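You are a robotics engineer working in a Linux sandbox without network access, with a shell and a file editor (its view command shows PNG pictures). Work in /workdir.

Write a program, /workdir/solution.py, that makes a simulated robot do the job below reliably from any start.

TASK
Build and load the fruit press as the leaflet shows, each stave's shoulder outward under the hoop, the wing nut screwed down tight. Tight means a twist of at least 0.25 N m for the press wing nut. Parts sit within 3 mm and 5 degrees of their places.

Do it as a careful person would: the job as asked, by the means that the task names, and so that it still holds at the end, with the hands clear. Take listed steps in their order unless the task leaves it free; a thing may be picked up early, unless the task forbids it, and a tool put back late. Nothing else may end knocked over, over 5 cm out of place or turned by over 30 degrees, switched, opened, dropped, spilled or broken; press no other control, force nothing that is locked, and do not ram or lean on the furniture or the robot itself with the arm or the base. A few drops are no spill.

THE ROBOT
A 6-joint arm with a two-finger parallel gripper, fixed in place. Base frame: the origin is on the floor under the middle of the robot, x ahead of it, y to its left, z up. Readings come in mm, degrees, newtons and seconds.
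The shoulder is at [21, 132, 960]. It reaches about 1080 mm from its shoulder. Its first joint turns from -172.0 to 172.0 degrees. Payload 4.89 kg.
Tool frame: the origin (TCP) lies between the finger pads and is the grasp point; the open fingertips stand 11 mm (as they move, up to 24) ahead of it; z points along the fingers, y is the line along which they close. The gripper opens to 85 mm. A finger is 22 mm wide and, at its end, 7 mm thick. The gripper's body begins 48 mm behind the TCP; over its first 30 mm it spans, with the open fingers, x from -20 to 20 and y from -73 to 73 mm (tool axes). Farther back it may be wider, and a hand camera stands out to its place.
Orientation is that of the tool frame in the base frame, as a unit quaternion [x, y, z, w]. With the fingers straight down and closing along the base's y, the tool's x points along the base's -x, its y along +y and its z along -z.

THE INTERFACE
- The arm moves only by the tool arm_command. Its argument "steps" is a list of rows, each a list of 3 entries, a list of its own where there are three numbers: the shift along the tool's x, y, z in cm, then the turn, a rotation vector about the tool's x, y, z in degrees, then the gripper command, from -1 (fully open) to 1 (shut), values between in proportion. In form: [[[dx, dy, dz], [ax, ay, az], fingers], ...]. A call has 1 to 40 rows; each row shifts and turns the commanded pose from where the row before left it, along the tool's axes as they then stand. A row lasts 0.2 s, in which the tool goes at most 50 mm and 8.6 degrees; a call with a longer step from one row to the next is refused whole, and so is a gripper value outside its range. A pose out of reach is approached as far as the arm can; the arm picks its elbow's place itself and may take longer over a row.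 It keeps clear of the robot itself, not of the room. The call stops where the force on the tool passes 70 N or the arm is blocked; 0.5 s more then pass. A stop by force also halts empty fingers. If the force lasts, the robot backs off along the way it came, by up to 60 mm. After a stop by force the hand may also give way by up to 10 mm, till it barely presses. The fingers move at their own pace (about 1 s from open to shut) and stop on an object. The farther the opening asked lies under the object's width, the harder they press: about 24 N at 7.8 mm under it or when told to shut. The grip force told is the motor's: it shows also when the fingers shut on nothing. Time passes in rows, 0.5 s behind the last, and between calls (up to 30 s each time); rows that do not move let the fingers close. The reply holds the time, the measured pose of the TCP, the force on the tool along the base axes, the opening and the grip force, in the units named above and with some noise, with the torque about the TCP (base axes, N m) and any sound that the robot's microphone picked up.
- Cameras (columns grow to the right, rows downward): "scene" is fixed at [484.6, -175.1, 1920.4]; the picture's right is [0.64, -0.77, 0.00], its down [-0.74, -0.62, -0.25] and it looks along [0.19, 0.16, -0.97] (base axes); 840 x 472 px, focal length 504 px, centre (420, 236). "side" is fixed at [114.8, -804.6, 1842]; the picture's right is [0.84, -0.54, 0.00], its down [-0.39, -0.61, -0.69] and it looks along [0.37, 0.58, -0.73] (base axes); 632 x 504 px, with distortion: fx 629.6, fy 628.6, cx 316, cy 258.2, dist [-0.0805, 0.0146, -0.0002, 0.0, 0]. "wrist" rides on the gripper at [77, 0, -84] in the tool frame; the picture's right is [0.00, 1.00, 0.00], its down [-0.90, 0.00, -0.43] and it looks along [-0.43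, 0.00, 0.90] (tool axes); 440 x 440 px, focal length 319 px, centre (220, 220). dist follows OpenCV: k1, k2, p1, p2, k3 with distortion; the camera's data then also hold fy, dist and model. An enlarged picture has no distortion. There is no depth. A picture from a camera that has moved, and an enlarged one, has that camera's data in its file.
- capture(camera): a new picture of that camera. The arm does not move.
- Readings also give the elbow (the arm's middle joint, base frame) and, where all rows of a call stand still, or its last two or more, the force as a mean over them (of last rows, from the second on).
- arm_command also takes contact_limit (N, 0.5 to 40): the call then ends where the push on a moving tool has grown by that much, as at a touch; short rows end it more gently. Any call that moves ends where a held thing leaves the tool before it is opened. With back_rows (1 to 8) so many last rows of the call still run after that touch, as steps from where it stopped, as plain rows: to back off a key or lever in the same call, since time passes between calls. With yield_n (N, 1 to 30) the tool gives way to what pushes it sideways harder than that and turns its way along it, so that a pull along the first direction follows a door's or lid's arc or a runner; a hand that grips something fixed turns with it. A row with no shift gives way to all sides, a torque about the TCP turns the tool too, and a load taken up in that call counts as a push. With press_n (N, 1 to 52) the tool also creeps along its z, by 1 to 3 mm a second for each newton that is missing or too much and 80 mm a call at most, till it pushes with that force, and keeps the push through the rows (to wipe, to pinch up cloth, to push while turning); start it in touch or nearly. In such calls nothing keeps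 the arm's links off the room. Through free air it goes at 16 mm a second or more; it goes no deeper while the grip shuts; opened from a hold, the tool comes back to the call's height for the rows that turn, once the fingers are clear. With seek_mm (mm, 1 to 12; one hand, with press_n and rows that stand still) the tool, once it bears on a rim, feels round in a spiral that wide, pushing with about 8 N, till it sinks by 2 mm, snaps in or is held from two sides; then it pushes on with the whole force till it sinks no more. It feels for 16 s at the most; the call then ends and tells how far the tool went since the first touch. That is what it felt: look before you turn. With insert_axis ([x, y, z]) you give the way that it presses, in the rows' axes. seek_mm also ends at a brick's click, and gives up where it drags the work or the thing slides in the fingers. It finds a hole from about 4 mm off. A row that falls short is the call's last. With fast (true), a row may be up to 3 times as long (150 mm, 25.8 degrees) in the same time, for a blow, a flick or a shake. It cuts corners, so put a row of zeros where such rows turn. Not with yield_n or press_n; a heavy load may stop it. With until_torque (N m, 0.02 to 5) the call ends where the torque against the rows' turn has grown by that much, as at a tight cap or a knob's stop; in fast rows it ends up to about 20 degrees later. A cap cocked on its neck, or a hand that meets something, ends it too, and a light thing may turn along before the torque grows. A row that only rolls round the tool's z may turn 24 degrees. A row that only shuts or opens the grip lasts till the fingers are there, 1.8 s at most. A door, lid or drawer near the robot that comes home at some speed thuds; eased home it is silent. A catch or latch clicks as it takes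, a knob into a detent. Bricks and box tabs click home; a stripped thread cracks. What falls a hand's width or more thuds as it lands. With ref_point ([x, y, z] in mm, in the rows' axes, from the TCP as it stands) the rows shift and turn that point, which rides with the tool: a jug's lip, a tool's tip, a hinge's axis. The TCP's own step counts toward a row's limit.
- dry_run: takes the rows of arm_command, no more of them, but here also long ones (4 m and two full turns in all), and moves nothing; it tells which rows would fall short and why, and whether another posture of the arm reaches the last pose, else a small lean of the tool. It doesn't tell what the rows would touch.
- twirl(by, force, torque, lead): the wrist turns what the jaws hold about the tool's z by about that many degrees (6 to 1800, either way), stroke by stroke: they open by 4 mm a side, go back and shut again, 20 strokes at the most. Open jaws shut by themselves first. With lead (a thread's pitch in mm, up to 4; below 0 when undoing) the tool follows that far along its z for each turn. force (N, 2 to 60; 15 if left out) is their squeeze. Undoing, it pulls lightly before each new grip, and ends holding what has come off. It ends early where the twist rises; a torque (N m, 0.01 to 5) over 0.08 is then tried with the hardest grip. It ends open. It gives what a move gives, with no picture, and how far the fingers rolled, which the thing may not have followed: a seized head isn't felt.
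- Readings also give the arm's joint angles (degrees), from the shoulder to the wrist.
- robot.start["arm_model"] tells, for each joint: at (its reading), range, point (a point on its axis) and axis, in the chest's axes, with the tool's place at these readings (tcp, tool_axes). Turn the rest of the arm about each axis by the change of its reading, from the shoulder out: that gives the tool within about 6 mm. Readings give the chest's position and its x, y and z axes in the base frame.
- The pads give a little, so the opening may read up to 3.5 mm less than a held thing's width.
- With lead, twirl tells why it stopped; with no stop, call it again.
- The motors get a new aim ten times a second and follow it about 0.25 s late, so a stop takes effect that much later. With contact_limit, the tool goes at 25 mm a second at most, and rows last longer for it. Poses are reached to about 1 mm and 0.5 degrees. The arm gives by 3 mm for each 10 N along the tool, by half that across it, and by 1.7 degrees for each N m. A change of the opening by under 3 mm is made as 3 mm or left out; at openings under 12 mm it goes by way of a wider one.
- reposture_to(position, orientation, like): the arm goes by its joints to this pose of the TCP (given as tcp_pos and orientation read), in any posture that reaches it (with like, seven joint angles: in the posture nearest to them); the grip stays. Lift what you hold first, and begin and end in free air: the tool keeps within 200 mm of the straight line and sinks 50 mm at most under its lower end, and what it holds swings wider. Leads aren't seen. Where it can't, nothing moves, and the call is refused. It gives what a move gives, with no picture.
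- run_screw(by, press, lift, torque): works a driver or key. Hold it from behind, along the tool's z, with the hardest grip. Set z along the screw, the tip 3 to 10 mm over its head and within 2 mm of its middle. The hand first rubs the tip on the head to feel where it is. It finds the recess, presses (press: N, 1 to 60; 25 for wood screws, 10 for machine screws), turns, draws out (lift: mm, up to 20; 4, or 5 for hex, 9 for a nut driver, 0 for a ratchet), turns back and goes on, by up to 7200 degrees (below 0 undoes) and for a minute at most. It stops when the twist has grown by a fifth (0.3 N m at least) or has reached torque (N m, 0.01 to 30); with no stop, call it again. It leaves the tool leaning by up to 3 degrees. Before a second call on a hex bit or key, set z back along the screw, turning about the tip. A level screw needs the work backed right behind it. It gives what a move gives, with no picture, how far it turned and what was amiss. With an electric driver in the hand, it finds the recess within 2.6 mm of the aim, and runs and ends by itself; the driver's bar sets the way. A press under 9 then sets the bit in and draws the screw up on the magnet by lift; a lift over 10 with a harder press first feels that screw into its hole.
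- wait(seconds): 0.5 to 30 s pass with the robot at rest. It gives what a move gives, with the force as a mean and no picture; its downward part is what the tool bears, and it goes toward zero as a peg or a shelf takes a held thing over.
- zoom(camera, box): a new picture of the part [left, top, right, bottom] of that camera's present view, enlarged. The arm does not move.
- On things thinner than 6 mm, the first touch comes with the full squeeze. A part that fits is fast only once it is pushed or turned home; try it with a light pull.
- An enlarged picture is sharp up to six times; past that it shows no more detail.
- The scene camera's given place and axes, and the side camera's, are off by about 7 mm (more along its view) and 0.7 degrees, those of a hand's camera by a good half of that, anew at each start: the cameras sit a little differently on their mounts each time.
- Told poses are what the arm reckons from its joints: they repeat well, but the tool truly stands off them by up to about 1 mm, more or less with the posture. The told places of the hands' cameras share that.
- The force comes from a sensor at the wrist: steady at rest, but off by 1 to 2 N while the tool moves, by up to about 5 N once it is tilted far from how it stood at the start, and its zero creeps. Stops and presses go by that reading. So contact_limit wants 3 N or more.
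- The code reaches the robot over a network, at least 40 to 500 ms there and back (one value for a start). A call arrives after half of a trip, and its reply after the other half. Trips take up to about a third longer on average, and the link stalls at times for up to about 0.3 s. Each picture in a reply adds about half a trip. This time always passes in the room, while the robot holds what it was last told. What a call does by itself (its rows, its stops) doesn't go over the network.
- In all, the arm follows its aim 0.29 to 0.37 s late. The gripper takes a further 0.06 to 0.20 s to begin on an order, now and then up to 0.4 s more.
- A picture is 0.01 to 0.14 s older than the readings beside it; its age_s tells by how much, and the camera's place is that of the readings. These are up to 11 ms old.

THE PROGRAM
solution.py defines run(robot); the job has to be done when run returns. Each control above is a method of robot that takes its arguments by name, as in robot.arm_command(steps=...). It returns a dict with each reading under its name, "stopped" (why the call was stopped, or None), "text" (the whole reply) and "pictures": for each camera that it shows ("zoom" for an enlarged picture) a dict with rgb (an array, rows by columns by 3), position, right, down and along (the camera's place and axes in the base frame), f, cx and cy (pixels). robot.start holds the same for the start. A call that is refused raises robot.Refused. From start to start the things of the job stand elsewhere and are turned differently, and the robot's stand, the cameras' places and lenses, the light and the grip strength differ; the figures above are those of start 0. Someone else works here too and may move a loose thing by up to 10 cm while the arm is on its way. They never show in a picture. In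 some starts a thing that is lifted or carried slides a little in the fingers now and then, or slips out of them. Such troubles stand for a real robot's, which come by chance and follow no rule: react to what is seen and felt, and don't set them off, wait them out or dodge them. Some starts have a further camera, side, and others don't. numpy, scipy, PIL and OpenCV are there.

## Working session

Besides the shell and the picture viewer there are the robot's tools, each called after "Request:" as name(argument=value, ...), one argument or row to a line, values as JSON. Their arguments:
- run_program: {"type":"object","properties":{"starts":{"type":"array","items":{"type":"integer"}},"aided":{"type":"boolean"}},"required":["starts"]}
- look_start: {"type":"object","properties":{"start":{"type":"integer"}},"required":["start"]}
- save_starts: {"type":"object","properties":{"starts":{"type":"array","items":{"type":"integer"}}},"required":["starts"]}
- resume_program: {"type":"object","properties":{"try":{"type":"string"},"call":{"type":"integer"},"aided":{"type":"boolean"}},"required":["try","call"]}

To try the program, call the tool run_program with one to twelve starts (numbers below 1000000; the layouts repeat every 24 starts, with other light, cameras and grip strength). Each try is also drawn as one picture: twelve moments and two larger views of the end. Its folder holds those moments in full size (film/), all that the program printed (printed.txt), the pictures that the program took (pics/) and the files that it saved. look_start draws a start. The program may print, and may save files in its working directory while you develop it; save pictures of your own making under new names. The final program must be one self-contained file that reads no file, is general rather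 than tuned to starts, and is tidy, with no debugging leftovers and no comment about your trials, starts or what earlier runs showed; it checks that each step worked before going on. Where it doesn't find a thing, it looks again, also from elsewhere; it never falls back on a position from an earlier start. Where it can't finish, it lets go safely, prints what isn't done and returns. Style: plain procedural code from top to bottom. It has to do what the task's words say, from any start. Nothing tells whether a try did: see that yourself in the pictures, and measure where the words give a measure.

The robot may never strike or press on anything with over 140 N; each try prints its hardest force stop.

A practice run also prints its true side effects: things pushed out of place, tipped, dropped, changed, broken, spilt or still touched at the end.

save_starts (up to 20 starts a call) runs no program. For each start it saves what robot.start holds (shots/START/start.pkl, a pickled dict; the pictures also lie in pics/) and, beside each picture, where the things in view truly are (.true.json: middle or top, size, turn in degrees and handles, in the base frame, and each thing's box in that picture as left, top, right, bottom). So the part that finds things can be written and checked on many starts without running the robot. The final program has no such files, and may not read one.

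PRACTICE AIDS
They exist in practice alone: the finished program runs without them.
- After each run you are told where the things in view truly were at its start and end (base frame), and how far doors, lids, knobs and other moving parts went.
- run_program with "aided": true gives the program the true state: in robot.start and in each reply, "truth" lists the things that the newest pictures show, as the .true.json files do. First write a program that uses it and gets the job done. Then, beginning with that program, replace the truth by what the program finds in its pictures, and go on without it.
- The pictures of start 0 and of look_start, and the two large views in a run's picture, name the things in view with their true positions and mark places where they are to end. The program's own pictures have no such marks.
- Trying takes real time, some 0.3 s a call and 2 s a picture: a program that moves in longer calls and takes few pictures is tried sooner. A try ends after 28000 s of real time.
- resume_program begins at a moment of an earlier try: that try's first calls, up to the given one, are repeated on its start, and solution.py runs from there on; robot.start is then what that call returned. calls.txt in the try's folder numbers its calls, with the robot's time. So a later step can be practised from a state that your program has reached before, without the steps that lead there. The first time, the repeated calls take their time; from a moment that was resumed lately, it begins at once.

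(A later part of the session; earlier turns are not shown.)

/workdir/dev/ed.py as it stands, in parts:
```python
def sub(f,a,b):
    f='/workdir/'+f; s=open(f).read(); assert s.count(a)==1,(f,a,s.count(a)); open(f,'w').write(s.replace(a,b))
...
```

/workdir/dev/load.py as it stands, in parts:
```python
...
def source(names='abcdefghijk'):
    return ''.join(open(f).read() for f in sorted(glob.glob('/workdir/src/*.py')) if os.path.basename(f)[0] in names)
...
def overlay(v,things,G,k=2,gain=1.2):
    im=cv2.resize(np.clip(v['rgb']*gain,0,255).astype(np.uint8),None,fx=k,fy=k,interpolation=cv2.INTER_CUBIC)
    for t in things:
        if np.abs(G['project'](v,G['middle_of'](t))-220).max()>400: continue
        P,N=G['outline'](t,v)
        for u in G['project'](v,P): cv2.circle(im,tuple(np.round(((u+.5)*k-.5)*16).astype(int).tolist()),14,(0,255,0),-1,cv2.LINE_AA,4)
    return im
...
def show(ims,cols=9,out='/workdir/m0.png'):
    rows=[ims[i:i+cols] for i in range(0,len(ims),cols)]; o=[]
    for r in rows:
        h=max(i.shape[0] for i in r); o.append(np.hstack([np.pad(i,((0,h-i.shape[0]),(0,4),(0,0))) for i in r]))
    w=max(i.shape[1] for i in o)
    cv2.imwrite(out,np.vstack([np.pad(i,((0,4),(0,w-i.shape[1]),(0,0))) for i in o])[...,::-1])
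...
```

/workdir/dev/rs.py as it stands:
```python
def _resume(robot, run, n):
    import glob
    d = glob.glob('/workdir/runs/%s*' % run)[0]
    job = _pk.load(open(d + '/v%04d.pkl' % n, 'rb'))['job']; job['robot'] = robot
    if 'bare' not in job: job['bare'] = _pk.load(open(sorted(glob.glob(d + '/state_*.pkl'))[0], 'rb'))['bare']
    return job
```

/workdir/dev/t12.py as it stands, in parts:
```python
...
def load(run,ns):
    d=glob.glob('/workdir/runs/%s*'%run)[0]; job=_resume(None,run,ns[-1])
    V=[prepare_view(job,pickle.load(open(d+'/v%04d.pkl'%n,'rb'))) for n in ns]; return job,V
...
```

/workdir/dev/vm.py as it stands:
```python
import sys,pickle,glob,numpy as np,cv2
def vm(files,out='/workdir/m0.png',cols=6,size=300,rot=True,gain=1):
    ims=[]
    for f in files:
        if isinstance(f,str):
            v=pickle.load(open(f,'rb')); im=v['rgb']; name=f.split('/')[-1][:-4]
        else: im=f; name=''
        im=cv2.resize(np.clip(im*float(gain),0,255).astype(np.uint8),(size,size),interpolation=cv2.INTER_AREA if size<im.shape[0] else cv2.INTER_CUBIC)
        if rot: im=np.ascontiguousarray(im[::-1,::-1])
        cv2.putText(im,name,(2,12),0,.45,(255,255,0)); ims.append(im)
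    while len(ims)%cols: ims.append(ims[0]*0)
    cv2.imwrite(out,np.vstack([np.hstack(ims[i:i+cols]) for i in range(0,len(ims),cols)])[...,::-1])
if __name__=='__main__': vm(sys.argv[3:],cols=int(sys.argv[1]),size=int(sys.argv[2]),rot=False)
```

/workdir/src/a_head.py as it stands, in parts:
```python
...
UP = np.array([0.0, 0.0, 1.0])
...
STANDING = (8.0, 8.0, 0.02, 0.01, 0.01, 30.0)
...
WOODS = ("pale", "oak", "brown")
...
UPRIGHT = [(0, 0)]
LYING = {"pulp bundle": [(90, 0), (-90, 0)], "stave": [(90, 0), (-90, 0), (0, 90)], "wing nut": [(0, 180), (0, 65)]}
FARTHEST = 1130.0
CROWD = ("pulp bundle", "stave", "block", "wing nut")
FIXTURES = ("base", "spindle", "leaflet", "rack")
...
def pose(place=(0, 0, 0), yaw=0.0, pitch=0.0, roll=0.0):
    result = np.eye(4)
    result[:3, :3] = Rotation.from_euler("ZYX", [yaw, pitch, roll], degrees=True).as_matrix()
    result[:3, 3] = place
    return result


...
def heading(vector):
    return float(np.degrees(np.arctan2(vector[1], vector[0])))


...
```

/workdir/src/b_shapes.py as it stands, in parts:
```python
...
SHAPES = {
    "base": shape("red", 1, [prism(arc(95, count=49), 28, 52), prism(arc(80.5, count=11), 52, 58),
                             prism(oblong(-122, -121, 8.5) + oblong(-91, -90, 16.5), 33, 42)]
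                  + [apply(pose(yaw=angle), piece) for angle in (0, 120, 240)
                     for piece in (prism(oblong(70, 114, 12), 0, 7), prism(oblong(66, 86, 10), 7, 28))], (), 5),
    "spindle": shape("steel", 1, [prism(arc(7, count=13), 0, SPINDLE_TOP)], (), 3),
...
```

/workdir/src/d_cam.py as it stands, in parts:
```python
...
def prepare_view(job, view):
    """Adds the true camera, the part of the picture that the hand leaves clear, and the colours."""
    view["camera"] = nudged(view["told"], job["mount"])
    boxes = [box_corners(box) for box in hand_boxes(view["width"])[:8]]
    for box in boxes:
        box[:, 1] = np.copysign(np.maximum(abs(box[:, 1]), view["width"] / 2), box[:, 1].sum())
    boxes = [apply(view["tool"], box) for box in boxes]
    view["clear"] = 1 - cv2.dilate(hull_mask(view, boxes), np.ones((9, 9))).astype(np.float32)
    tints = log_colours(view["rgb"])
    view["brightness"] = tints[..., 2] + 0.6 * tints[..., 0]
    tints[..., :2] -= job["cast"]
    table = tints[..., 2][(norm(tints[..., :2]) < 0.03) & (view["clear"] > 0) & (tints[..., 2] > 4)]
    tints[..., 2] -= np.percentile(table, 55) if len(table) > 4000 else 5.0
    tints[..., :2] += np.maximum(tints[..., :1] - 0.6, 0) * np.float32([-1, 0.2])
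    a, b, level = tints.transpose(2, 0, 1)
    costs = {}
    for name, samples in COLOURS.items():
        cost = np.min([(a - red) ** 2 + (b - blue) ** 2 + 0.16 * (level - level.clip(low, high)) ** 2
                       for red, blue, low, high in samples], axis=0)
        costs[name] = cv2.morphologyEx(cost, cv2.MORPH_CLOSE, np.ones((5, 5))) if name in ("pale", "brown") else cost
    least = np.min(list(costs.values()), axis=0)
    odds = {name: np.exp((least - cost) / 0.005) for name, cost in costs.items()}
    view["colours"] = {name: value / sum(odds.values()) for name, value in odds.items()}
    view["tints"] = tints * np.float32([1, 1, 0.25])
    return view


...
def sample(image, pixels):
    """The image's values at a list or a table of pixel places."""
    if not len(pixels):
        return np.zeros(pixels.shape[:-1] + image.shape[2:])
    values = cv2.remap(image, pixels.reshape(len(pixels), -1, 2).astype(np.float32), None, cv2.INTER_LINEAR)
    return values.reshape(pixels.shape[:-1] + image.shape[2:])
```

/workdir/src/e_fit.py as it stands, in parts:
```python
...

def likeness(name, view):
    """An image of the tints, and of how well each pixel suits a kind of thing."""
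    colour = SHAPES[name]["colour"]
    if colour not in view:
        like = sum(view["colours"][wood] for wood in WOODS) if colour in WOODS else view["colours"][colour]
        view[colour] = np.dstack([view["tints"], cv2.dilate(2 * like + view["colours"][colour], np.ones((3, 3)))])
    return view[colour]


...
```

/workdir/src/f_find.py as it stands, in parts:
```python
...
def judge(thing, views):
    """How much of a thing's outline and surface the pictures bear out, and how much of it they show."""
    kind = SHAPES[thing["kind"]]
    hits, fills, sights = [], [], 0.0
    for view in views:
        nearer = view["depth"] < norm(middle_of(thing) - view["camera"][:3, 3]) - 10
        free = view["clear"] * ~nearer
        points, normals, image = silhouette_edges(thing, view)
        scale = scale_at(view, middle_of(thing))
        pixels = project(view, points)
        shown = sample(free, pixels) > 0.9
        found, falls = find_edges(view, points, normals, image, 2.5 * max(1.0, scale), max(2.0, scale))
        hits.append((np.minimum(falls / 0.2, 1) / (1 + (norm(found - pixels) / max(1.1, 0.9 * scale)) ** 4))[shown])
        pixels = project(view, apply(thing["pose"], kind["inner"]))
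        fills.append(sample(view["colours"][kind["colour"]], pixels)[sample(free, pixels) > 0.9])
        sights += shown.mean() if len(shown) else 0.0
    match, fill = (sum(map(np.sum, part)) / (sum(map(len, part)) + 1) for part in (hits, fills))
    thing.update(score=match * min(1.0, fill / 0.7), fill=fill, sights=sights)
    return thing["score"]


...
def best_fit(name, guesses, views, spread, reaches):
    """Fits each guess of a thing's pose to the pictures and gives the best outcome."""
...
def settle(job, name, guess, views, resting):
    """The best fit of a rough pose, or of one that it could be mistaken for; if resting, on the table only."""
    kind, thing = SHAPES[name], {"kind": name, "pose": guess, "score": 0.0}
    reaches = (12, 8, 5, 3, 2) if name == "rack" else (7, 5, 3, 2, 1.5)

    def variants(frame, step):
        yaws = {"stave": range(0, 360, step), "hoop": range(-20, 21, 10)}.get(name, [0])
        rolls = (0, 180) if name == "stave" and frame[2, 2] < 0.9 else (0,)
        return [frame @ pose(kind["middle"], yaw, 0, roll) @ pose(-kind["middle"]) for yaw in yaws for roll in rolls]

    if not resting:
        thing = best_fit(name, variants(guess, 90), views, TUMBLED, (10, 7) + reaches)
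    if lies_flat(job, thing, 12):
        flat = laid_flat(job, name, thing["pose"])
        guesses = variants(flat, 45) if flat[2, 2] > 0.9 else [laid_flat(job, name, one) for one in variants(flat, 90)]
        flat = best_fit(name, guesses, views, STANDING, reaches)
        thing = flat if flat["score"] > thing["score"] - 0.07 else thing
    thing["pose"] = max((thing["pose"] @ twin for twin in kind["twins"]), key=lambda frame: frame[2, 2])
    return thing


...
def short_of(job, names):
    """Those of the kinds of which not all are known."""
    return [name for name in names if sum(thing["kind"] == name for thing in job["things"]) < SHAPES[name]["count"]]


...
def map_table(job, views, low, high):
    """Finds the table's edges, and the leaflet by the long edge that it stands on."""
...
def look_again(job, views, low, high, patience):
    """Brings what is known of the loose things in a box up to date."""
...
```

View /workdir/runs/023_start32/film.png

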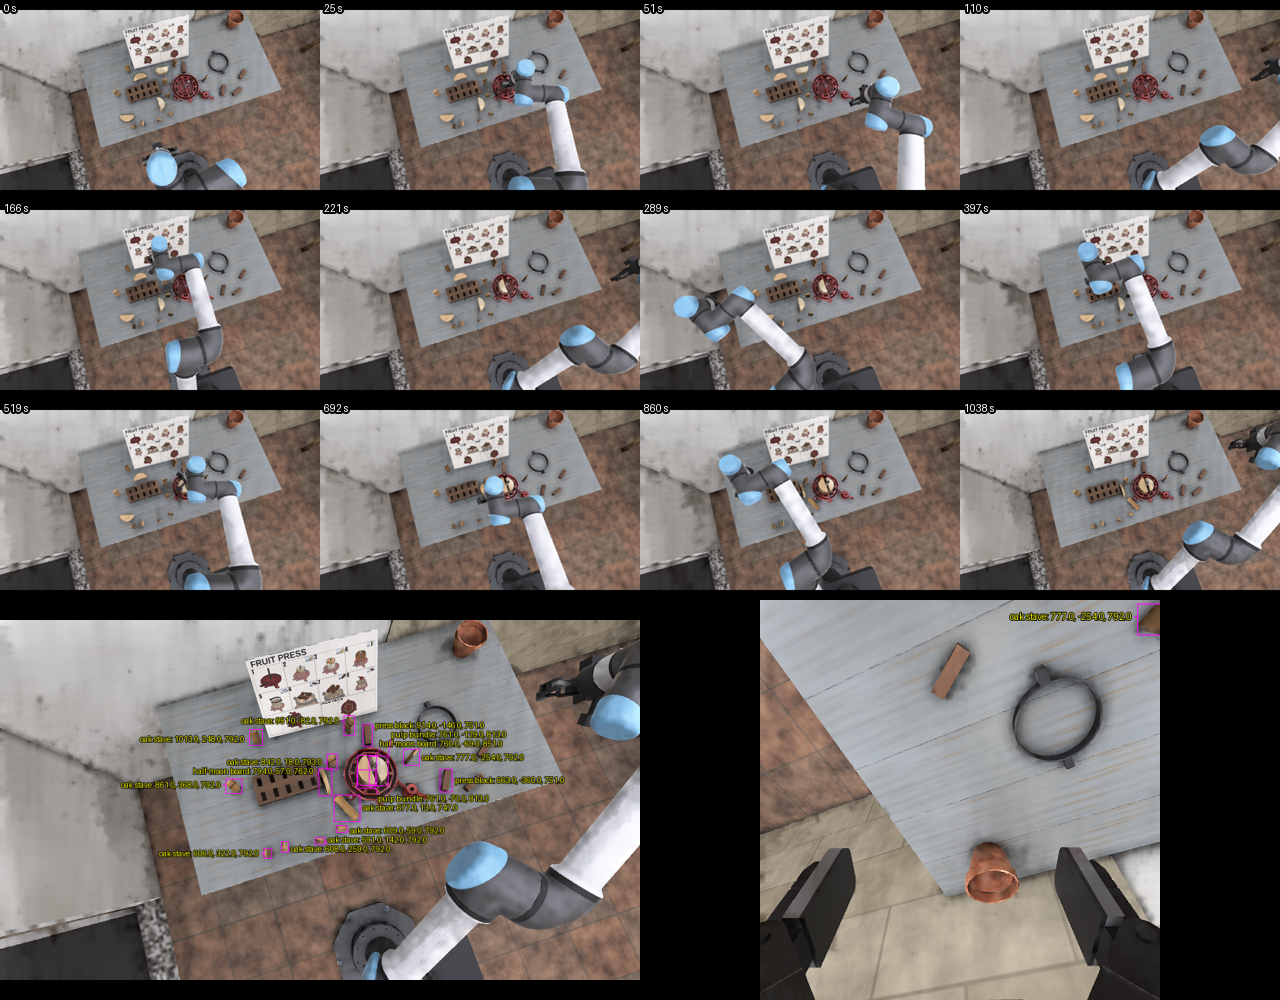

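```bash
cd /workdir && ./lf 023_start33 023_start34; ./lg 023_start33 'calib|END'; ./lg 023_start34 'calib|END'
```

```text
== 023_start33
#47 survey 27s  le62 ra83 bo91 bo89 pu85 pu90 st90 st90 st93 st92 st87 st89 st90 st80 st94 st95 bl89 bl87 bl92 bl85 wi90 ho61
#119 TAKE False board [714.4 445.1 739.5][98.9 0. 0.] s0.95
#136 !! stopped in row 1: the held thing left the tool [660.5, 233.3, 779.7] w 0.0
#136 !! INJECT board [660. 233. 780.] foot 14 r 300 w 0.0
#136 carry False 1.7s [660. 233. 780.]
#137 !! stopped in row 2: the held thing left the tool [660.8, 233.2, 809.0] w 0.0
#144 look_for_fallen None
#193 !! INJECT stave [848. 15. 916.] foot 72 r 109 w 0.0
#193 carry False 1.5s [848. 15. 916.]
#208 look_for_fallen None
#285 !! INJECT stave [830. -183. 889.] foot 43 r 150 w 0.0
#285 carry False 4.1s [830. -183. 889.]
#292 look_for_fallen None
#314 lower False [-0.2 0. 17.9]
#318 lower False [-0.1 -0.1 18.]
#322 lower False [0. 0.2 17.9]
#326 lower False [-0.1 0.2 17.9]
#330 lower False [0.6 -0.4 17.8]
#365 !! INJECT stave [739. 416. 853.] foot 7 r 466 w 0.0
#365 carry False 1.2s [739. 416. 853.]
#372 look_for_fallen None
#406 make_way 3s stave [894.6 -147.6 746.2][178.5 -90. -4.8] s0.79 True
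#427 make_way 3s stave [725. 159.4 746.1][-2.6 -90. -3.6] s0.86 True
#435 held st [0.8 0. -2.7][0. -0.5 0.] w 30.0 err [0.4 0.1 2.3] 0 1 SLID
#463 make_way 1s stave [770.6 439.5 746.1][-98.1 -90. 15.5] s0.86 True
#553 !! {'heard': 'thud'} [710.7, -110.0, 940.1] w 36.1
#555 !! INJECT block [711. -110. 940.] foot 166 r 78 w 0.0
#555 carry False 1.2s [711. -110. 940.]
#571 look_for_fallen None
#628 !! INJECT block [872. -261. 786.] foot 10 r 239 w 0.0
#628 carry False 3.0s [872. -261. 786.]
#629 !! stopped in row 3: the held thing left the tool [871.3, -260.9, 817.4] w 0.0
#636 look_for_fallen None
#746 tighten True 935.5 [0.01, -0.24,
== 023_start34
#47 survey 27s  le51 ra79 pu93 pu93 bo93 bo92 st93 st92 st92 st68 st92 st89 st96 st86 st92 st90 bl83 bl89 bl88 bl89 wi88 ho61
#100 !! INJECT board [701. 86. 888.] foot 123 r 139 w 0.0
#100 carry False 1.4s [701. 86. 888.]
#115 look_for_fallen None
#169 !! INJECT stave [800. 111. 916.] foot 70 r 112 w 0.0
#169 carry False 2.4s [800. 111. 916.]
#184 look_for_fallen None
#281 !! INJECT stave [800. 355. 888.] foot 46 r 356 w 0.0
#281 carry False 2.9s [800. 355. 888.]
#288 look_for_fallen None
#324 held st [0. -0. -4.8][-0. 0. -0.] w 10.1 err [0.1 -1.2 2.1] 0 0 SLID
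#341 !! INJECT stave [731. 444. 852.] foot 7 r 452 w 0.0
#341 carry False 4.1s [731. 444. 852.]
#348 look_for_fallen None
#381 make_way 3s stave [785.2 378.6 745.3][149.8 88.8 -100.5] s0.84 True
#391 !! INJECT stave [747. 283. 837.] foot 18 r 290 w 0.0
#391 carry False 0.7s [747. 283. 837.]
#398 look_for_fallen None
#406 make_way 5s stave [762.5 336.5 746.5][99.4 90. 180.] s0.86 True
#414 held st [-1.8 -0. -1.6][0. 1.2 -0.] w 30.0 err [0.1 0. 1.6] 0 1 SLID
#442 make_way 2s stave [759.6 470.8 746.5][141.8 -90. -47.1] s0.87 True
#450 held st [0. 0. -2.2][-0. -0. 0.] w 30.0 err [0.6 -0.1 0.7] 0 0 SLID
#492 !! INJECT hoop [843. -179. 835.] foot 70 r 181 w 0.0
#492 carry False 1.7s [843. -179. 835.]
#499 look_for_fallen None
#508 TAKE False hoop [870.2 -297.1 739.8][105.5 -0. -0.] s0.63
#536 survey 13s  le51 ra79 bl90 bl88 bl92 bl89 wi94 ho63
#652 !! {'heard': 'thud'} [749.3, -55.9, 958.5] w 50.4
#653 !! {'heard': 'thud'} [749.3, -56.0, 958.6] w 50.4
#654 !! INJECT wing nut [749. -56. 959.] foot 184 r 82 w 0.0
#654 carry False 1.5s [749. -56. 959.]
#693 survey 12s short ['wing nut'] le51 ra79
#693 look_for_fallen None
#717 survey 13s short ['wing nut'] le51 ra79
#741 survey 14s short ['wing nut'] le51 ra79
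#765 survey 14s short ['wing nut'] le51 ra79
#789 survey 10s short ['wing nut'] le51 ra79
#789 STEP the wing nut False
#23 calibrate True base [759.8 -49.9 739.5][-0. -0. 0.] s0.60 [-0.3 0.4 -0.8 -0.2 -0.3 0.]
#749 END cpu 200
#23 calibrate True base [810.1 -0.4 739.9][0. -0. -0.] s0.68 [-2.6 2.9 -8.8 -0. 0.3 -0.4]
#790 END cpu 282
```

```bash
cd /workdir && cat dev/t9.py dev/t12.py dev/load.py
```

```text
from load import *
exec(source()); G=globals(); ims=[]
for a in sys.argv[1:]:
    r,n=a.split(':'); d=glob.glob('/workdir/runs/%s*'%r)[0]
    v=pickle.load(open(d+'/v%04d.pkl'%int(n),'rb')); job=v['job']; prepare_view(job,v)
    T=[t for t in job['things'] if t['kind'] not in ('base','spindle')]
    ims.append(overlay(v,T,G,int(os.environ.get('K',1))))
    if os.environ.get('L'): ims.append(labels(v))
show(ims,4)
from load import *
exec(source()); G=globals(); exec(open('rs.py').read()); import pickle as _pk
def load(run,ns):
    d=glob.glob('/workdir/runs/%s*'%run)[0]; job=_resume(None,run,ns[-1])
    V=[prepare_view(job,pickle.load(open(d+'/v%04d.pkl'%n,'rb'))) for n in ns]; return job,V
if __name__=='__main__':
    job,V=load(sys.argv[1],[int(x) for x in sys.argv[3:]]); name=sys.argv[2]; ims=[]
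    cover(job['things'],V); c=apply(V[0]['camera'],(0,0,300)); low=np.r_[c[:2]-200,job['table']+2]
    for seed in seeds_of(job,V,name,low,low+(400,400,190))[:4]:
        near=showing(V,seed,5); col=SHAPES[name]['colour']
        fresh=[sample(v['colours'][col]*(1-v['known'][col]),project(v,seed[None]))[0] for v in near]; print(seed,np.round(fresh,2))
        if sum(fresh)<.8: continue
        span=2*SHAPES[name]['radius']+10; lo=np.r_[seed[:2]-span,job['table']+2]; vol=unknown_volume(near,col,lo,np.r_[seed[:2]+span,seed[2]+100])
        for k in [[a] for a in LYING.get(name,UPRIGHT)]+[None]:
            g=guess_pose(job,name,vol,lo,seed,k); t=settle(job,name,g,near,False); print('  ',middle_of({'kind':name,'pose':g}),g[2,:3],'->',middle_of(t),t['pose'][2,:3],round(t['score'],2),round(t['fill'],2),could_lie_so(job,t))
        ims+=[overlay(v,[t],G,1) for v in near[:2]]
    ims+=[labels(v) for v in V[:3]]
    show(ims,4)
import sys,glob,pickle,os,time
import numpy as np
np.set_printoptions(suppress=True,precision=2,linewidth=170)
sys.path.insert(0,'/workdir/dev')
from vm import vm
def source(names='abcdefghijk'):
    return ''.join(open(f).read() for f in sorted(glob.glob('/workdir/src/*.py')) if os.path.basename(f)[0] in names)
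def views(d): return [dict(pickle.load(open(f,'rb')),name=f) for f in sorted(glob.glob(str(d)+'/v*.pkl'))]
import cv2
def truth_things(V,G):
    T={}
    for v in V:
        for t in v['truth'] or []: T[(t['name'],tuple(t['centre']))]=t
    o=[]
    for t in T.values():
        k={'oak stave':'stave','pulp bundle':'pulp bundle','half-moon board':'board','press block':'block'}[t['name']]
        o.append({'kind':k,'pose':G['pose']((t['centre'][0],t['centre'][1],t['foot_top_z'][0]),t['yaw'])})
    return o
def overlay(v,things,G,k=2,gain=1.2):
    im=cv2.resize(np.clip(v['rgb']*gain,0,255).astype(np.uint8),None,fx=k,fy=k,interpolation=cv2.INTER_CUBIC)
    for t in things:
        if np.abs(G['project'](v,G['middle_of'](t))-220).max()>400: continue
        P,N=G['outline'](t,v)
        for u in G['project'](v,P): cv2.circle(im,tuple(np.round(((u+.5)*k-.5)*16).astype(int).tolist()),14,(0,255,0),-1,cv2.LINE_AA,4)
    return im
PAL={'table':(128,128,128),'dark':(0,0,0),'white':(255,255,255),'red':(255,0,0),'pale':(255,255,120),'oak':(0,200,0),'brown':(0,80,255)}
def labels(v):
    im=sum(v['colours'][k][...,None]*np.array(c) for k,c in PAL.items())
    return (im*(.4+.6*v['clear'][...,None])+(1-v['clear'][...,None])*np.array([60,0,60])).clip(0,255).astype(np.uint8)
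def start(s,G):
    cal=pickle.load(open('/workdir/dev/cal.pkl','rb')); V=views('/workdir/data/%d'%s)
    X=np.vstack([G['log_colours'](v['rgb'])[60:280].reshape(-1,3)[::7,:2] for v in V[5:10]]); w=np.median(X,0)
    for r in(.1,.05,.03): w=np.median(X[np.linalg.norm(X-w,axis=1)<r],0)
    job={'mount':cal[s][0],'cast':w,'base':cal[s][1],'table':cal[s][1][2,3]}
    for v in V: G['prepare_view'](job,v)
    return job,V
def rect(v,G,o,ex,ey,xr,yr,res,grid=10,gain=1.2):
    xs=np.arange(xr[0],xr[1],res); ys=np.arange(yr[1],yr[0],-res); X,Y=np.meshgrid(xs,ys)
    P=np.array(o,float)+X[...,None]*np.array(ex,float)+Y[...,None]*np.array(ey,float)
    u=G['project'](v,P).astype(np.float32)
    im=cv2.remap(v['rgb'],u[...,0],u[...,1],cv2.INTER_CUBIC)
    im=np.clip(im*float(gain),0,255).astype(np.uint8); ov=im.copy()
    for x in np.arange(np.ceil(xr[0]/grid)*grid,xr[1],grid):
        i=int(round((x-xr[0])/res)); cv2.line(ov,(i,0),(i,9999),(0,255,0),1); cv2.putText(im,'%g'%x,(i+1,12),0,.35,(255,255,0))
    for y in np.arange(np.ceil(yr[0]/grid)*grid,yr[1],grid):
        i=int(round((yr[1]-y)/res)); cv2.line(ov,(0,i),(9999,i),(0,255,0),1); cv2.putText(im,'%g'%y,(1,i-2),0,.35,(255,255,0))
    return cv2.addWeighted(im,.8,ov,.2,0)
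def show(ims,cols=9,out='/workdir/m0.png'):
    rows=[ims[i:i+cols] for i in range(0,len(ims),cols)]; o=[]
    for r in rows:
        h=max(i.shape[0] for i in r); o.append(np.hstack([np.pad(i,((0,h-i.shape[0]),(0,4),(0,0))) for i in r]))
    w=max(i.shape[1] for i in o)
    cv2.imwrite(out,np.vstack([np.pad(i,((0,4),(0,w-i.shape[1]),(0,0))) for i in o])[...,::-1])
def old_views(d,names,G,tool_from=True):
    o={}
    for n in names:
        p=pickle.load(open('/workdir/runs/%s/%s.pkl'%(d,n),'rb')); v=G['make_view'](p,None,85)
        v['tool']=v['told']@np.linalg.inv(G['camera_pose'](np.eye(4))); o[n]=v
    return o
```

```bash
cd /workdir/dev && cat > t13.py <<'E'
# replay the first survey of a run
from load import *
exec(source()); G=globals(); exec(open('rs.py').read()); import pickle as _pk
def survey_views(run,first=25,last=47):
    d=glob.glob('/workdir/runs/%s*'%run)[0]
    ns=[n for n in range(first,last+1) if os.path.exists(d+'/v%04d.pkl'%n)]
    job=pickle.load(open(d+'/v%04d.pkl'%ns[-1],'rb'))['job']
    return job,[prepare_view(job,pickle.load(open(d+'/v%04d.pkl'%n,'rb'))) for n in ns]
if __name__=='__main__':
    job,V=survey_views(sys.argv[1]); middle=np.r_[job['press'][:2,3],job['table']]
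    low,high=middle+(-330,-750,0),middle+(460,800,190)
    _s=settle
    def settle(job,name,guess,views,r):
        t=_s(job,name,guess,views,r)
        if name in sys.argv[2:]: print(name,r,[v['n'] for v in views],guess[:3,3],round(heading(guess[:3,0])),'->',t['pose'][:3,3],round(heading(t['pose'][:3,0])),'s%.2f f%.2f'%(t['score'],t['fill']))
        return t
    map_table(job,V,low,high); look_again(job,V,low+2*UP,high,8)
    print(short_of(job,SHAPES),' '.join('%s%d'%(t['kind'][:2],100*t.get('score',0)) for t in job['things']))
    show([overlay(v,job['things'][2:],G,1) for v in V],4)
E
python t13.py 023_start32 board "pulp bundle"
```

```text
pulp bundle True [35, 33, 31] [672.88 349.6  741.36] 162 -> [673.28 351.73 741.35] 169 s0.47 f0.83
board True [35, 33, 31] [682.18 360.1  740.36] 163 -> [678.59 356.49 741.36] 163 s0.91 f0.95
pulp bundle True [31, 33] [691.5   93.9  741.36] 50 -> [694.35  91.96 741.36] 50 s0.31 f0.77
board True [31, 33] [703.17  97.64 740.36] -96 -> [704.31  92.9  741.36] -93 s0.51 f0.74
pulp bundle True [39, 41, 37, 31] [938.05 186.38 741.36] -2 -> [942.25 187.37 741.36] 3 s0.38 f0.65
board True [39, 41, 37, 31] [948.38 187.59 740.36] 6 -> [945.73 185.16 741.36] 3 s0.94 f0.92
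pulp bundle True [47, 45] [1114.56 -465.49  741.36] 47 -> [1114.56 -465.49  741.36] 47 s0.00 f0.00
board True [47, 45] [1051.44 -406.19  740.36] -2 -> [1051.44 -406.19  741.36] -2 s0.00 f0.00
pulp bundle True [41, 43, 39, 31] [925.84  12.72 741.36] 180 -> [925.16  17.67 741.36] 173 s0.93 f0.85
board True [41, 43, 39, 31] [960.19  16.63 740.36] 9 -> [955.69  18.43 741.36] 4 s0.26 f0.83
pulp bundle True [25, 47] [ 704.61 -787.05  741.36] -178 -> [ 704.38 -788.7   741.36] 170 s0.03 f0.31
board True [25, 47] [ 768.65 -780.81  740.36] -125 -> [ 773.16 -798.42  741.36] -91 s0.21 f0.36
pulp bundle True [47, 25] [ 850.79 -605.31  741.36] 148 -> [ 850.79 -605.31  741.36] 148 s0.00 f0.00
board True [47, 25] [ 876.62 -621.97  740.36] 2 -> [ 876.62 -621.97  741.36] 2 s0.00 f0.00
pulp bundle True [25, 47] [ 710.77 -705.82  741.36] -29 -> [ 709.54 -711.15  741.36] -28 s0.00 f0.01
board True [25, 47] [ 740.44 -612.94  740.36] -5 -> [ 727.63 -610.96  741.36] -16 s0.00 f0.00
pulp bundle True [47, 45] [ 978.3  -568.17  741.36] 87 -> [ 978.3  -568.17  741.36] 87 s0.00 f0.00
board True [47, 45] [ 974.85 -548.23  740.36] -27 -> [ 974.85 -548.23  741.36] -27 s0.00 f0.00
pulp bundle True [25, 47] [ 803.77 -794.87  741.36] -32 -> [ 805.4  -794.43  741.36] -30 s0.10 f0.64
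board True [25, 47] [ 813.88 -765.31  740.36] -179 -> [ 813.88 -765.31  741.36] -179 s0.03 f0.35
pulp bundle True [47, 45] [ 973.14 -541.29  741.36] 23 -> [ 973.14 -541.29  741.36] 23 s0.00 f0.00
board True [47, 45] [ 989.62 -550.21  740.36] 12 -> [ 989.62 -550.21  741.36] 12 s0.00 f0.00
pulp bundle True [25, 47] [ 810.11 -734.52  741.36] 22 -> [ 810.26 -734.46  741.36] 21 s0.01 f0.12
board True [25, 47] [ 807.35 -763.18  740.36] -168 -> [ 807.35 -763.18  741.36] -168 s0.03 f0.33
pulp bundle False [47, 45] [1122.61 -501.58  761.86] 135 -> [1105.97 -443.93  761.86] 0 s0.00 f0.00
pulp bundle False [47, 45] [1132.71 -515.55  761.86] -34 -> [1102.31 -463.82  761.86] -180 s0.00 f0.00
pulp bundle False [47, 45] [1074.63 -443.15  893.98] 42 -> [1062.38 -445.97  908.81] 40 s0.36 f0.90
pulp bundle False [25, 47] [ 749.28 -795.47  761.86] -180 -> [ 752.55 -806.45  761.86] -171 s0.17 f0.37
pulp bundle False [25, 47] [ 712.04 -803.72  761.86] -34 -> [ 725.18 -830.11  755.53] -135 s0.16 f0.29
pulp bundle False [25, 47] [ 756.02 -728.78  867.84] 74 -> [ 714.02 -743.67  848.16] 77 s0.39 f0.90
pulp bundle False [47, 25] [ 878.13 -602.4   761.86] 179 -> [ 878.13 -602.4   761.86] 180 s0.00 f0.00
pulp bundle False [47, 25] [ 822.06 -770.48  761.86] -155 -> [ 864.44 -728.68  761.86] 26 s0.02 f0.19
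pulp bundle False [47, 25] [ 893.83 -701.84  881.95] -32 -> [ 885.1  -688.9   899.48] -7 s0.34 f0.97
pulp bundle False [25, 47] [ 757.6  -590.11  761.86] -131 -> [ 748.26 -582.89  761.86] -118 s0.00 f0.00
pulp bundle False [25, 47] [ 704.63 -758.18  761.86] -124 -> [ 714.33 -725.54  709.38] 94 s0.00 f0.00
pulp bundle False [25, 47] [ 758.28 -727.75  876.7 ] -103 -> [ 761.97 -724.86  870.86] -90 s0.34 f0.89
pulp bundle False [47, 45] [ 988.61 -534.56  761.86] -117 -> [ 969.61 -591.48  761.86] 63 s0.00 f0.00
pulp bundle False [47, 45] [1008.53 -569.37  761.86] 0 -> [ 948.53 -568.96  761.86] 0 s0.00 f0.00
pulp bundle False [47, 45] [ 986.16 -638.25  919.3 ] 64 -> [ 936.08 -653.49  902.06] 86 s0.25 f0.97
pulp bundle False [25, 47] [ 816.37 -805.59  761.86] 152 -> [ 823.76 -816.42  744.82] -159 s0.25 f0.64
pulp bundle False [25, 47] [ 794.19 -815.39  761.86] -124 -> [ 794.26 -773.57  753.84] 97 s0.37 f0.64
pulp bundle False [25, 47] [ 750.3  -770.97  866.43] -63 -> [ 754.14 -728.12  835.22] -85 s0.40 f0.88
pulp bundle False [47, 45] [1012.17 -550.13  761.86] 175 -> [1012.17 -550.13  761.86] 0 s0.00 f0.00
pulp bundle False [47, 45] [1011.53 -537.88  761.86] -5 -> [ 951.65 -534.07  761.86] 0 s0.00 f0.00
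pulp bundle False [47, 45] [ 993.06 -654.56  902.98] 72 -> [ 939.94 -663.24  893.7 ] 80 s0.21 f0.97
pulp bundle False [25, 47] [ 824.21 -787.65  761.86] 162 -> [ 832.11 -798.27  761.86] -103 s0.23 f0.63
pulp bundle False [25, 47] [ 827.87 -771.82  761.86] -34 -> [ 770.6  -744.03  761.86] -148 s0.03 f0.25
pulp bundle False [25, 47] [ 756.33 -722.81  877.17] 64 -> [ 695.47 -733.93  857.86] 89 s0.32 f0.90
['pulp bundle'] ba66 sp0 le73 ra83 bo91 bo51 bo94 pu92 st90 st94 st90 st86 st79 st90 st90 st89 st93 st92 bl92 bl84 bl82 bl83 wi84 ho58
```

View /workdir/m0.png

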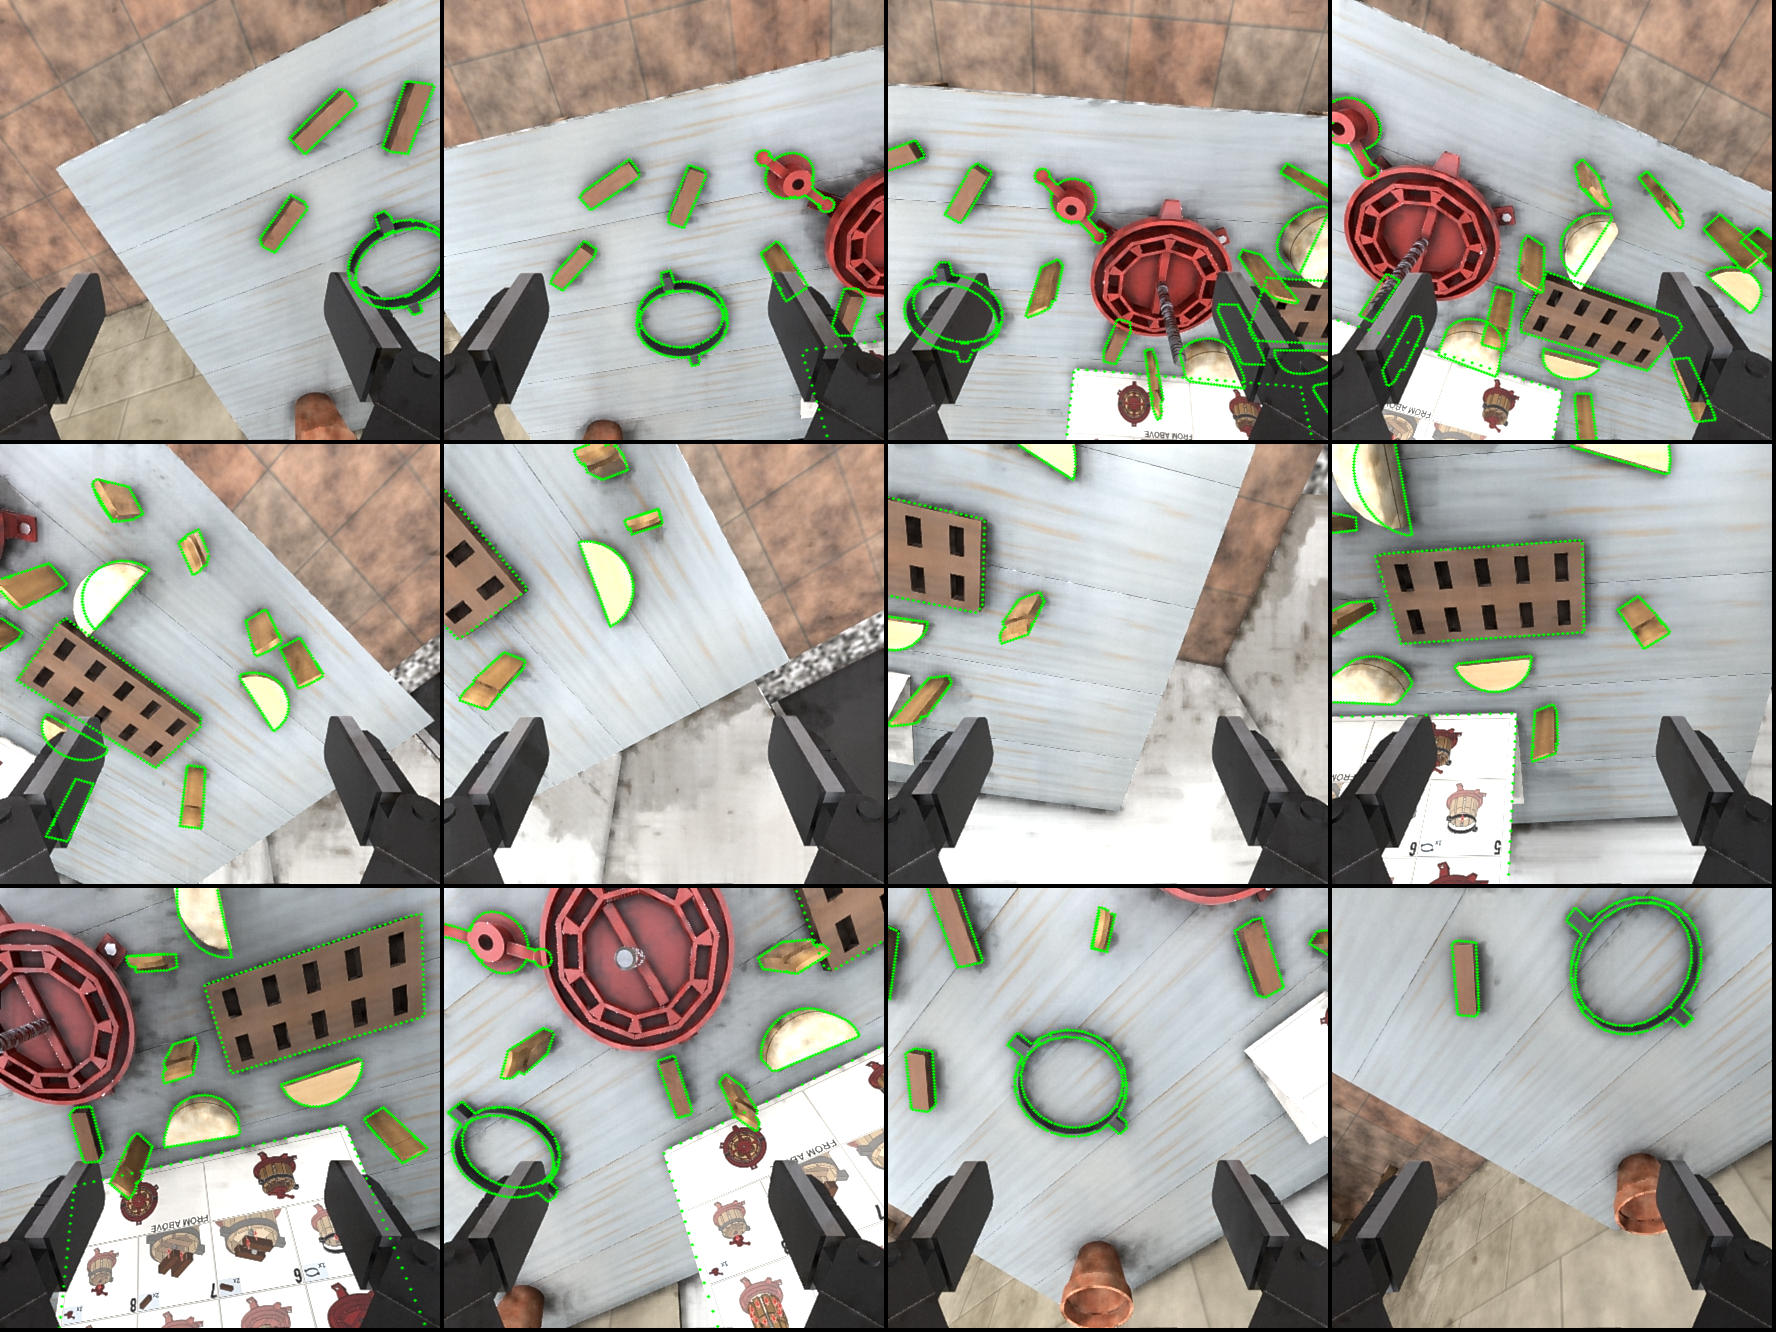

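```bash
cd /workdir/dev && L=1 python t9.py 023_start32:31 023_start32:33 023_start32:308 023_start32:310 023_start32:312 023_start32:314 && python - <<'E'
import pickle,numpy as np
v=pickle.load(open('/workdir/runs/023_start32/v0033.pkl','rb')); print(v['rgb'][130:180:8,85:130:8].reshape(-1,3).tolist())
E
```

```text
[[147, 148, 151], [255, 255, 237], [255, 255, 238], [255, 255, 230], [249, 225, 190], [245, 215, 171], [255, 255, 229], [255, 241, 204], [253, 237, 197], [254, 244, 209], [255, 248, 215], [255, 238, 199], [255, 255, 233], [255, 254, 221], [255, 250, 217], [255, 255, 232], [255, 255, 225], [244, 224, 190], [255, 255, 232], [255, 255, 229], [255, 255, 232], [255, 249, 211], [255, 253, 213], [106, 107, 104], [255, 255, 237], [254, 254, 237], [254, 253, 244], [255, 252, 213], [105, 103, 99], [120, 122, 124], [254, 248, 214], [255, 255, 234], [255, 255, 241], [91, 82, 69], [127, 130, 132], [134, 140, 142], [255, 246, 208], [254, 249, 211], [149, 139, 125], [115, 119, 121], [136, 140, 142], [150, 156, 158]]
```

View /workdir/m0.png

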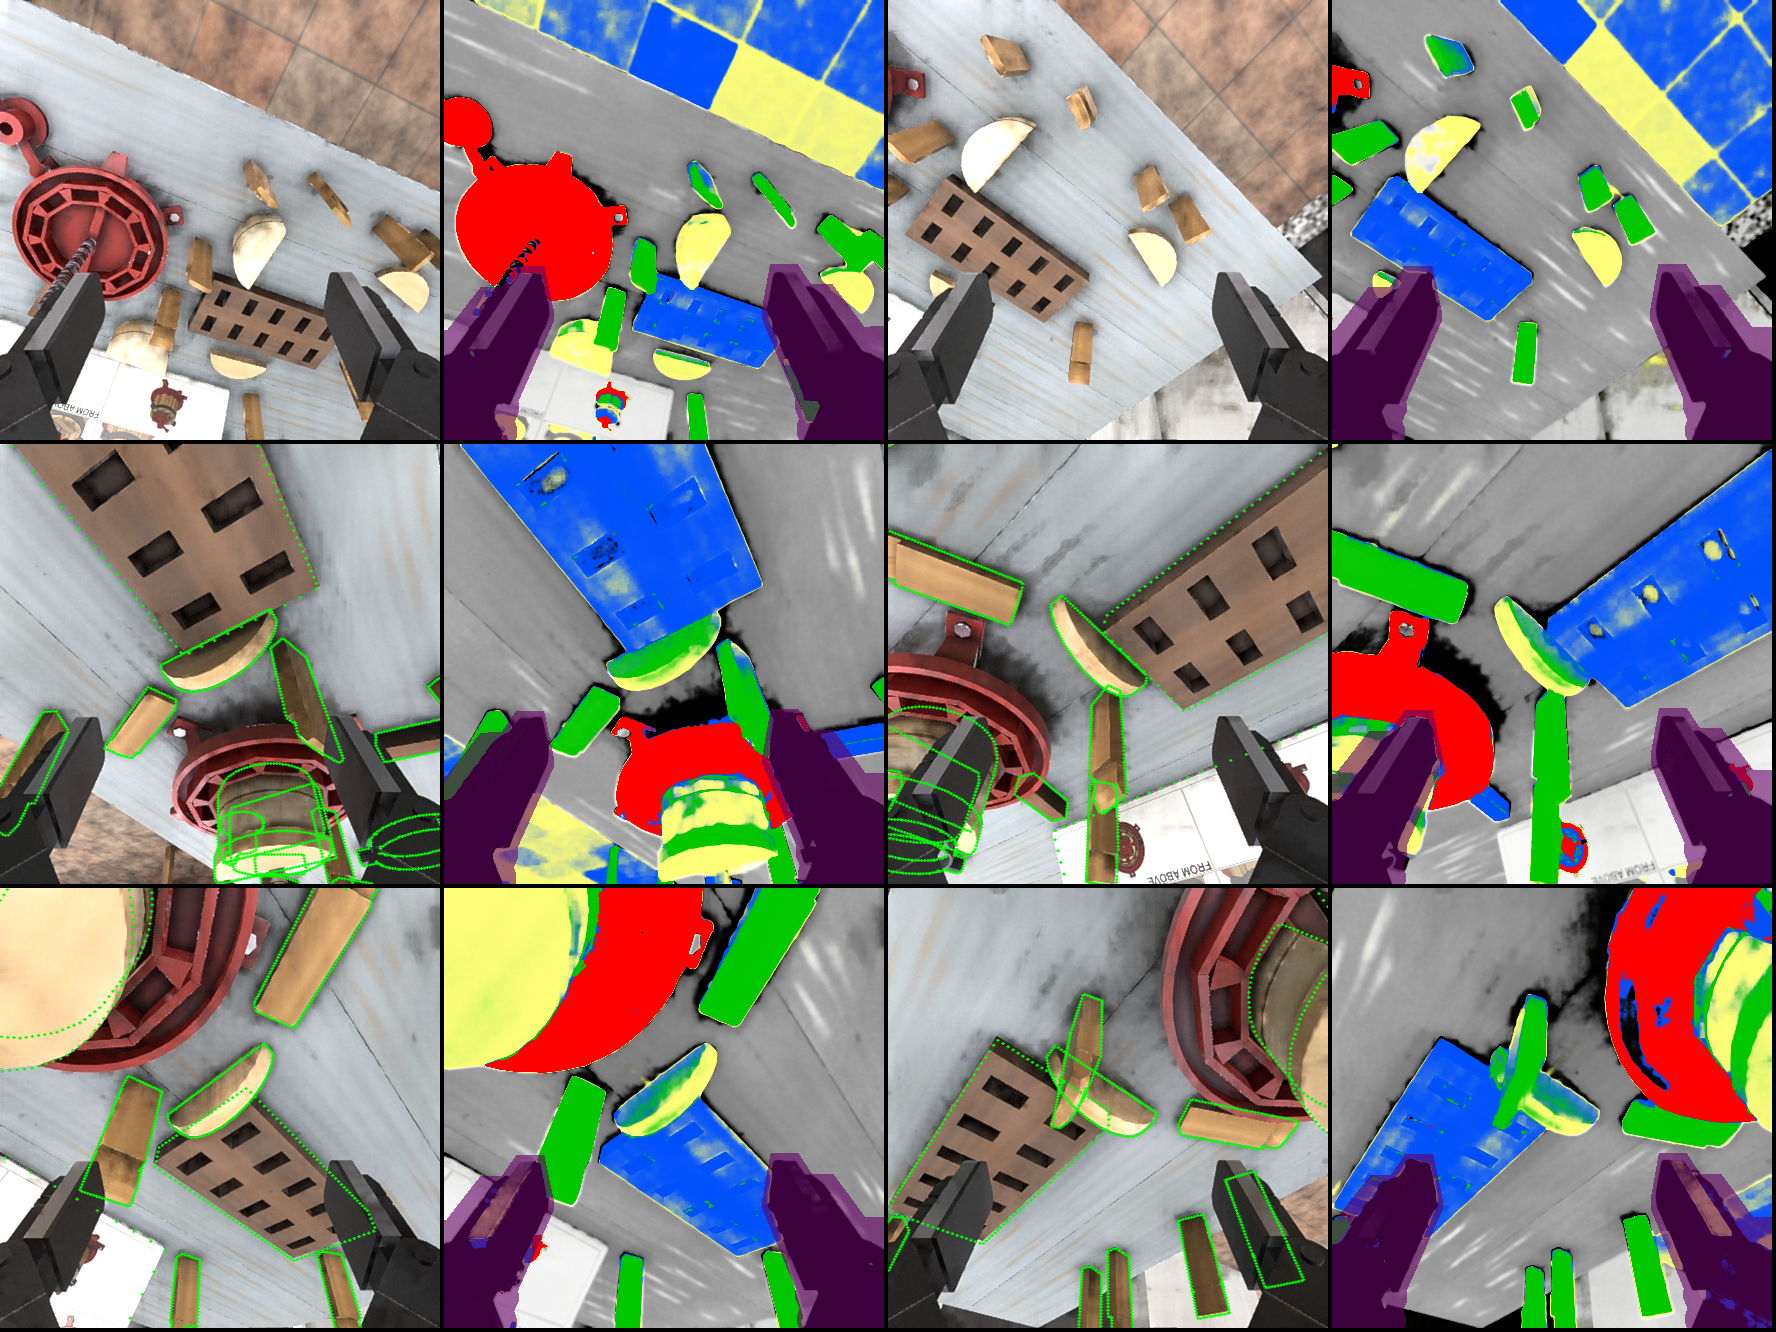

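```bash
cd /workdir && cp -r src dev/src_bak1 && cat dev/ed.py && cat > /tmp/e1.py <<'E'
import sys; sys.path.insert(0,'dev')
from ed import *
# --- finding
sub('src/e_fit.py','''def likeness(name, view):
    """An image of the tints, and of how well each pixel suits a kind of thing."""
    colour = SHAPES[name]["colour"]
    if colour not in view:
        like = sum(view["colours"][wood] for wood in WOODS) if colour in WOODS else view["colours"][colour]
        view[colour] = np.dstack([view["tints"], cv2.dilate(2 * like + view["colours"][colour], np.ones((3, 3)))])
    return view[colour]
''','''def kindred(colour, view):
    """How well each pixel suits a colour, or one that it may take on in strong light or in shade."""
    return sum(view["colours"][other] for other in (WOODS if colour in WOODS else [colour]))


def likeness(name, view):
    """An image of the tints, and of how well each pixel suits a kind of thing."""
    colour = SHAPES[name]["colour"]
    if colour not in view["likeness"]:
        suits = cv2.dilate(2 * kindred(colour, view) + view["colours"][colour], np.ones((3, 3)))
        view["likeness"][colour] = np.dstack([view["tints"], suits])
    return view["likeness"][colour]
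''')
sub('src/d_cam.py','''    view["tints"] = tints * np.float32([1, 1, 0.25])
''','''    view["tints"], view["likeness"] = tints * np.float32([1, 1, 0.25]), {}
''')
sub('src/f_find.py','''        fills.append(sample(view["colours"][kind["colour"]], pixels)[sample(free, pixels) > 0.9])
''','''        suits = (view["colours"][kind["colour"]] + kindred(kind["colour"], view)) / 2
        fills.append(sample(suits, pixels)[sample(free, pixels) > 0.9])
''')
sub('src/f_find.py','''        flat = best_fit(name, guesses, views, STANDING, reaches)
''','''        flat = best_fit(name, guesses, views, STANDING, reaches)
        if name in HALF_MOONS and flat["pose"][2, 2] > 0.9 and flat["score"] < 0.75 < flat["fill"] + 0.15:
            guesses = [flat["pose"] @ pose(yaw=yaw) for yaw in range(0, 360, 45)]
            flat = best_fit(name, guesses, views, STANDING, (10,) + reaches)
''')
sub('src/a_head.py','''CROWD = (''','''HALF_MOONS = ("pulp bundle", "board")
CROWD = (''')
sub('src/a_head.py','''LYING = {"pulp bundle": [(90, 0), (-90, 0)], ''','''LYING = {"pulp bundle": [(90, 0), (-90, 0)], "board": [(0, 0), (90, 0), (-90, 0)],
         ''')
E
python /tmp/e1.py && cd dev && python t13.py 023_start32 | tail -1 && python t12.py 023_start32 board 308 310 312 314 | head -30
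```

```text
def sub(f,a,b):
    f='/workdir/'+f; s=open(f).read(); assert s.count(a)==1,(f,a,s.count(a)); open(f,'w').write(s.replace(a,b))
def fn(f,name,new):
    """replace a top-level function"""
    import re
    f='/workdir/'+f; s=open(f).read(); a=s.index('def %s('%name); m=re.search(r'\n\n\n(?=\S)|\Z',s[a:]); b=a+m.start()
    open(f,'w').write(s[:a]+new.strip('\n')+(s[b:] or '\n'))
[] ba66 sp0 le73 ra83 bo91 pu86 bo94 pu92 st90 st94 st90 st86 st79 st91 st91 st89 st93 st93 bl92 bl84 bl82 bl84 wi83 ho58
[638.74  -3.46 811.36] [0.57 0.98]
   [646.3  -19.62 747.36] [0. 0. 1.] -> [640.51 -28.49 731.26] [-0.28 -0.29  0.92] 0.0 0.0 True
   [577.16 -46.46 763.56] [-1.  0.  0.] -> [577.09 -46.37 763.56] [-1.  0.  0.] 0.07 0.58 True
   [581.61   7.01 763.56] [1. 0. 0.] -> [571.4    1.26 744.64] [0.86 0.27 0.44] 0.0 0.08 True
   [663.99   1.08 828.9 ] [ 0.02  0.55 -0.83] -> [656.     0.2  820.96] [ 0.03 -0.57  0.82] 0.41 0.79 False
[578.74 -43.46 787.36] [0.98]
   [522.59 -98.41 747.36] [0. 0. 1.] -> [528.77 -98.62 738.27] [-0.42 -0.36  0.83] 0.47 0.91 True
   [533.83 -78.32 763.56] [-1.  0.  0.] -> [528.37 -70.05 763.56] [-1.  0.  0.] 0.33 0.92 True
   [517.92 -88.54 763.56] [1. 0. 0.] -> [517.92 -88.54 763.56] [1. 0. 0.] 0.14 0.89 True
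   [627.12 -24.36 805.75] [-0.08  0.48 -0.87] -> [628.95 -25.51 804.62] [-0.2  -0.52  0.83] 0.53 0.9 False
[578.74 -59.46 775.36] [0.98]
   [ 521.37 -100.13  747.36] [0. 0. 1.] -> [523.22 -97.22 748.36] [ 0. -0.  1.] 0.52 0.94 True
   [534.12 -77.54 763.56] [-1.  0.  0.] -> [528.51 -71.07 763.56] [-1.  0.  0.] 0.29 0.92 True
   [523.07 -85.04 763.56] [ 1. -0.  0.] -> [523.8  -85.97 763.56] [ 1. -0.  0.] 0.09 0.87 True
   [609.39 -40.83 795.93] [-0.11 -0.45 -0.89] -> [611.13 -40.93 793.56] [0.3  0.47 0.83] 0.44 0.93 False
[598.74 -47.46 787.36] [0.98]
   [532.99 -91.22 747.36] [0. 0. 1.] -> [535.71 -91.64 743.78] [-0.42 -0.36  0.83] 0.43 0.94 True
   [535.36 -76.8  763.56] [-1. -0.  0.] -> [528.46 -68.16 763.56] [-1. -0.  0.] 0.32 0.91 True
   [528.93 -80.05 763.56] [1. 0. 0.] -> [528.93 -80.05 763.56] [ 1. -0.  0.] 0.08 0.86 True
   [588.99 -53.35 783.84] [-0.18 -0.43 -0.89] -> [592.39 -53.63 779.26] [0.33 0.48 0.81] 0.17 0.77 True
```

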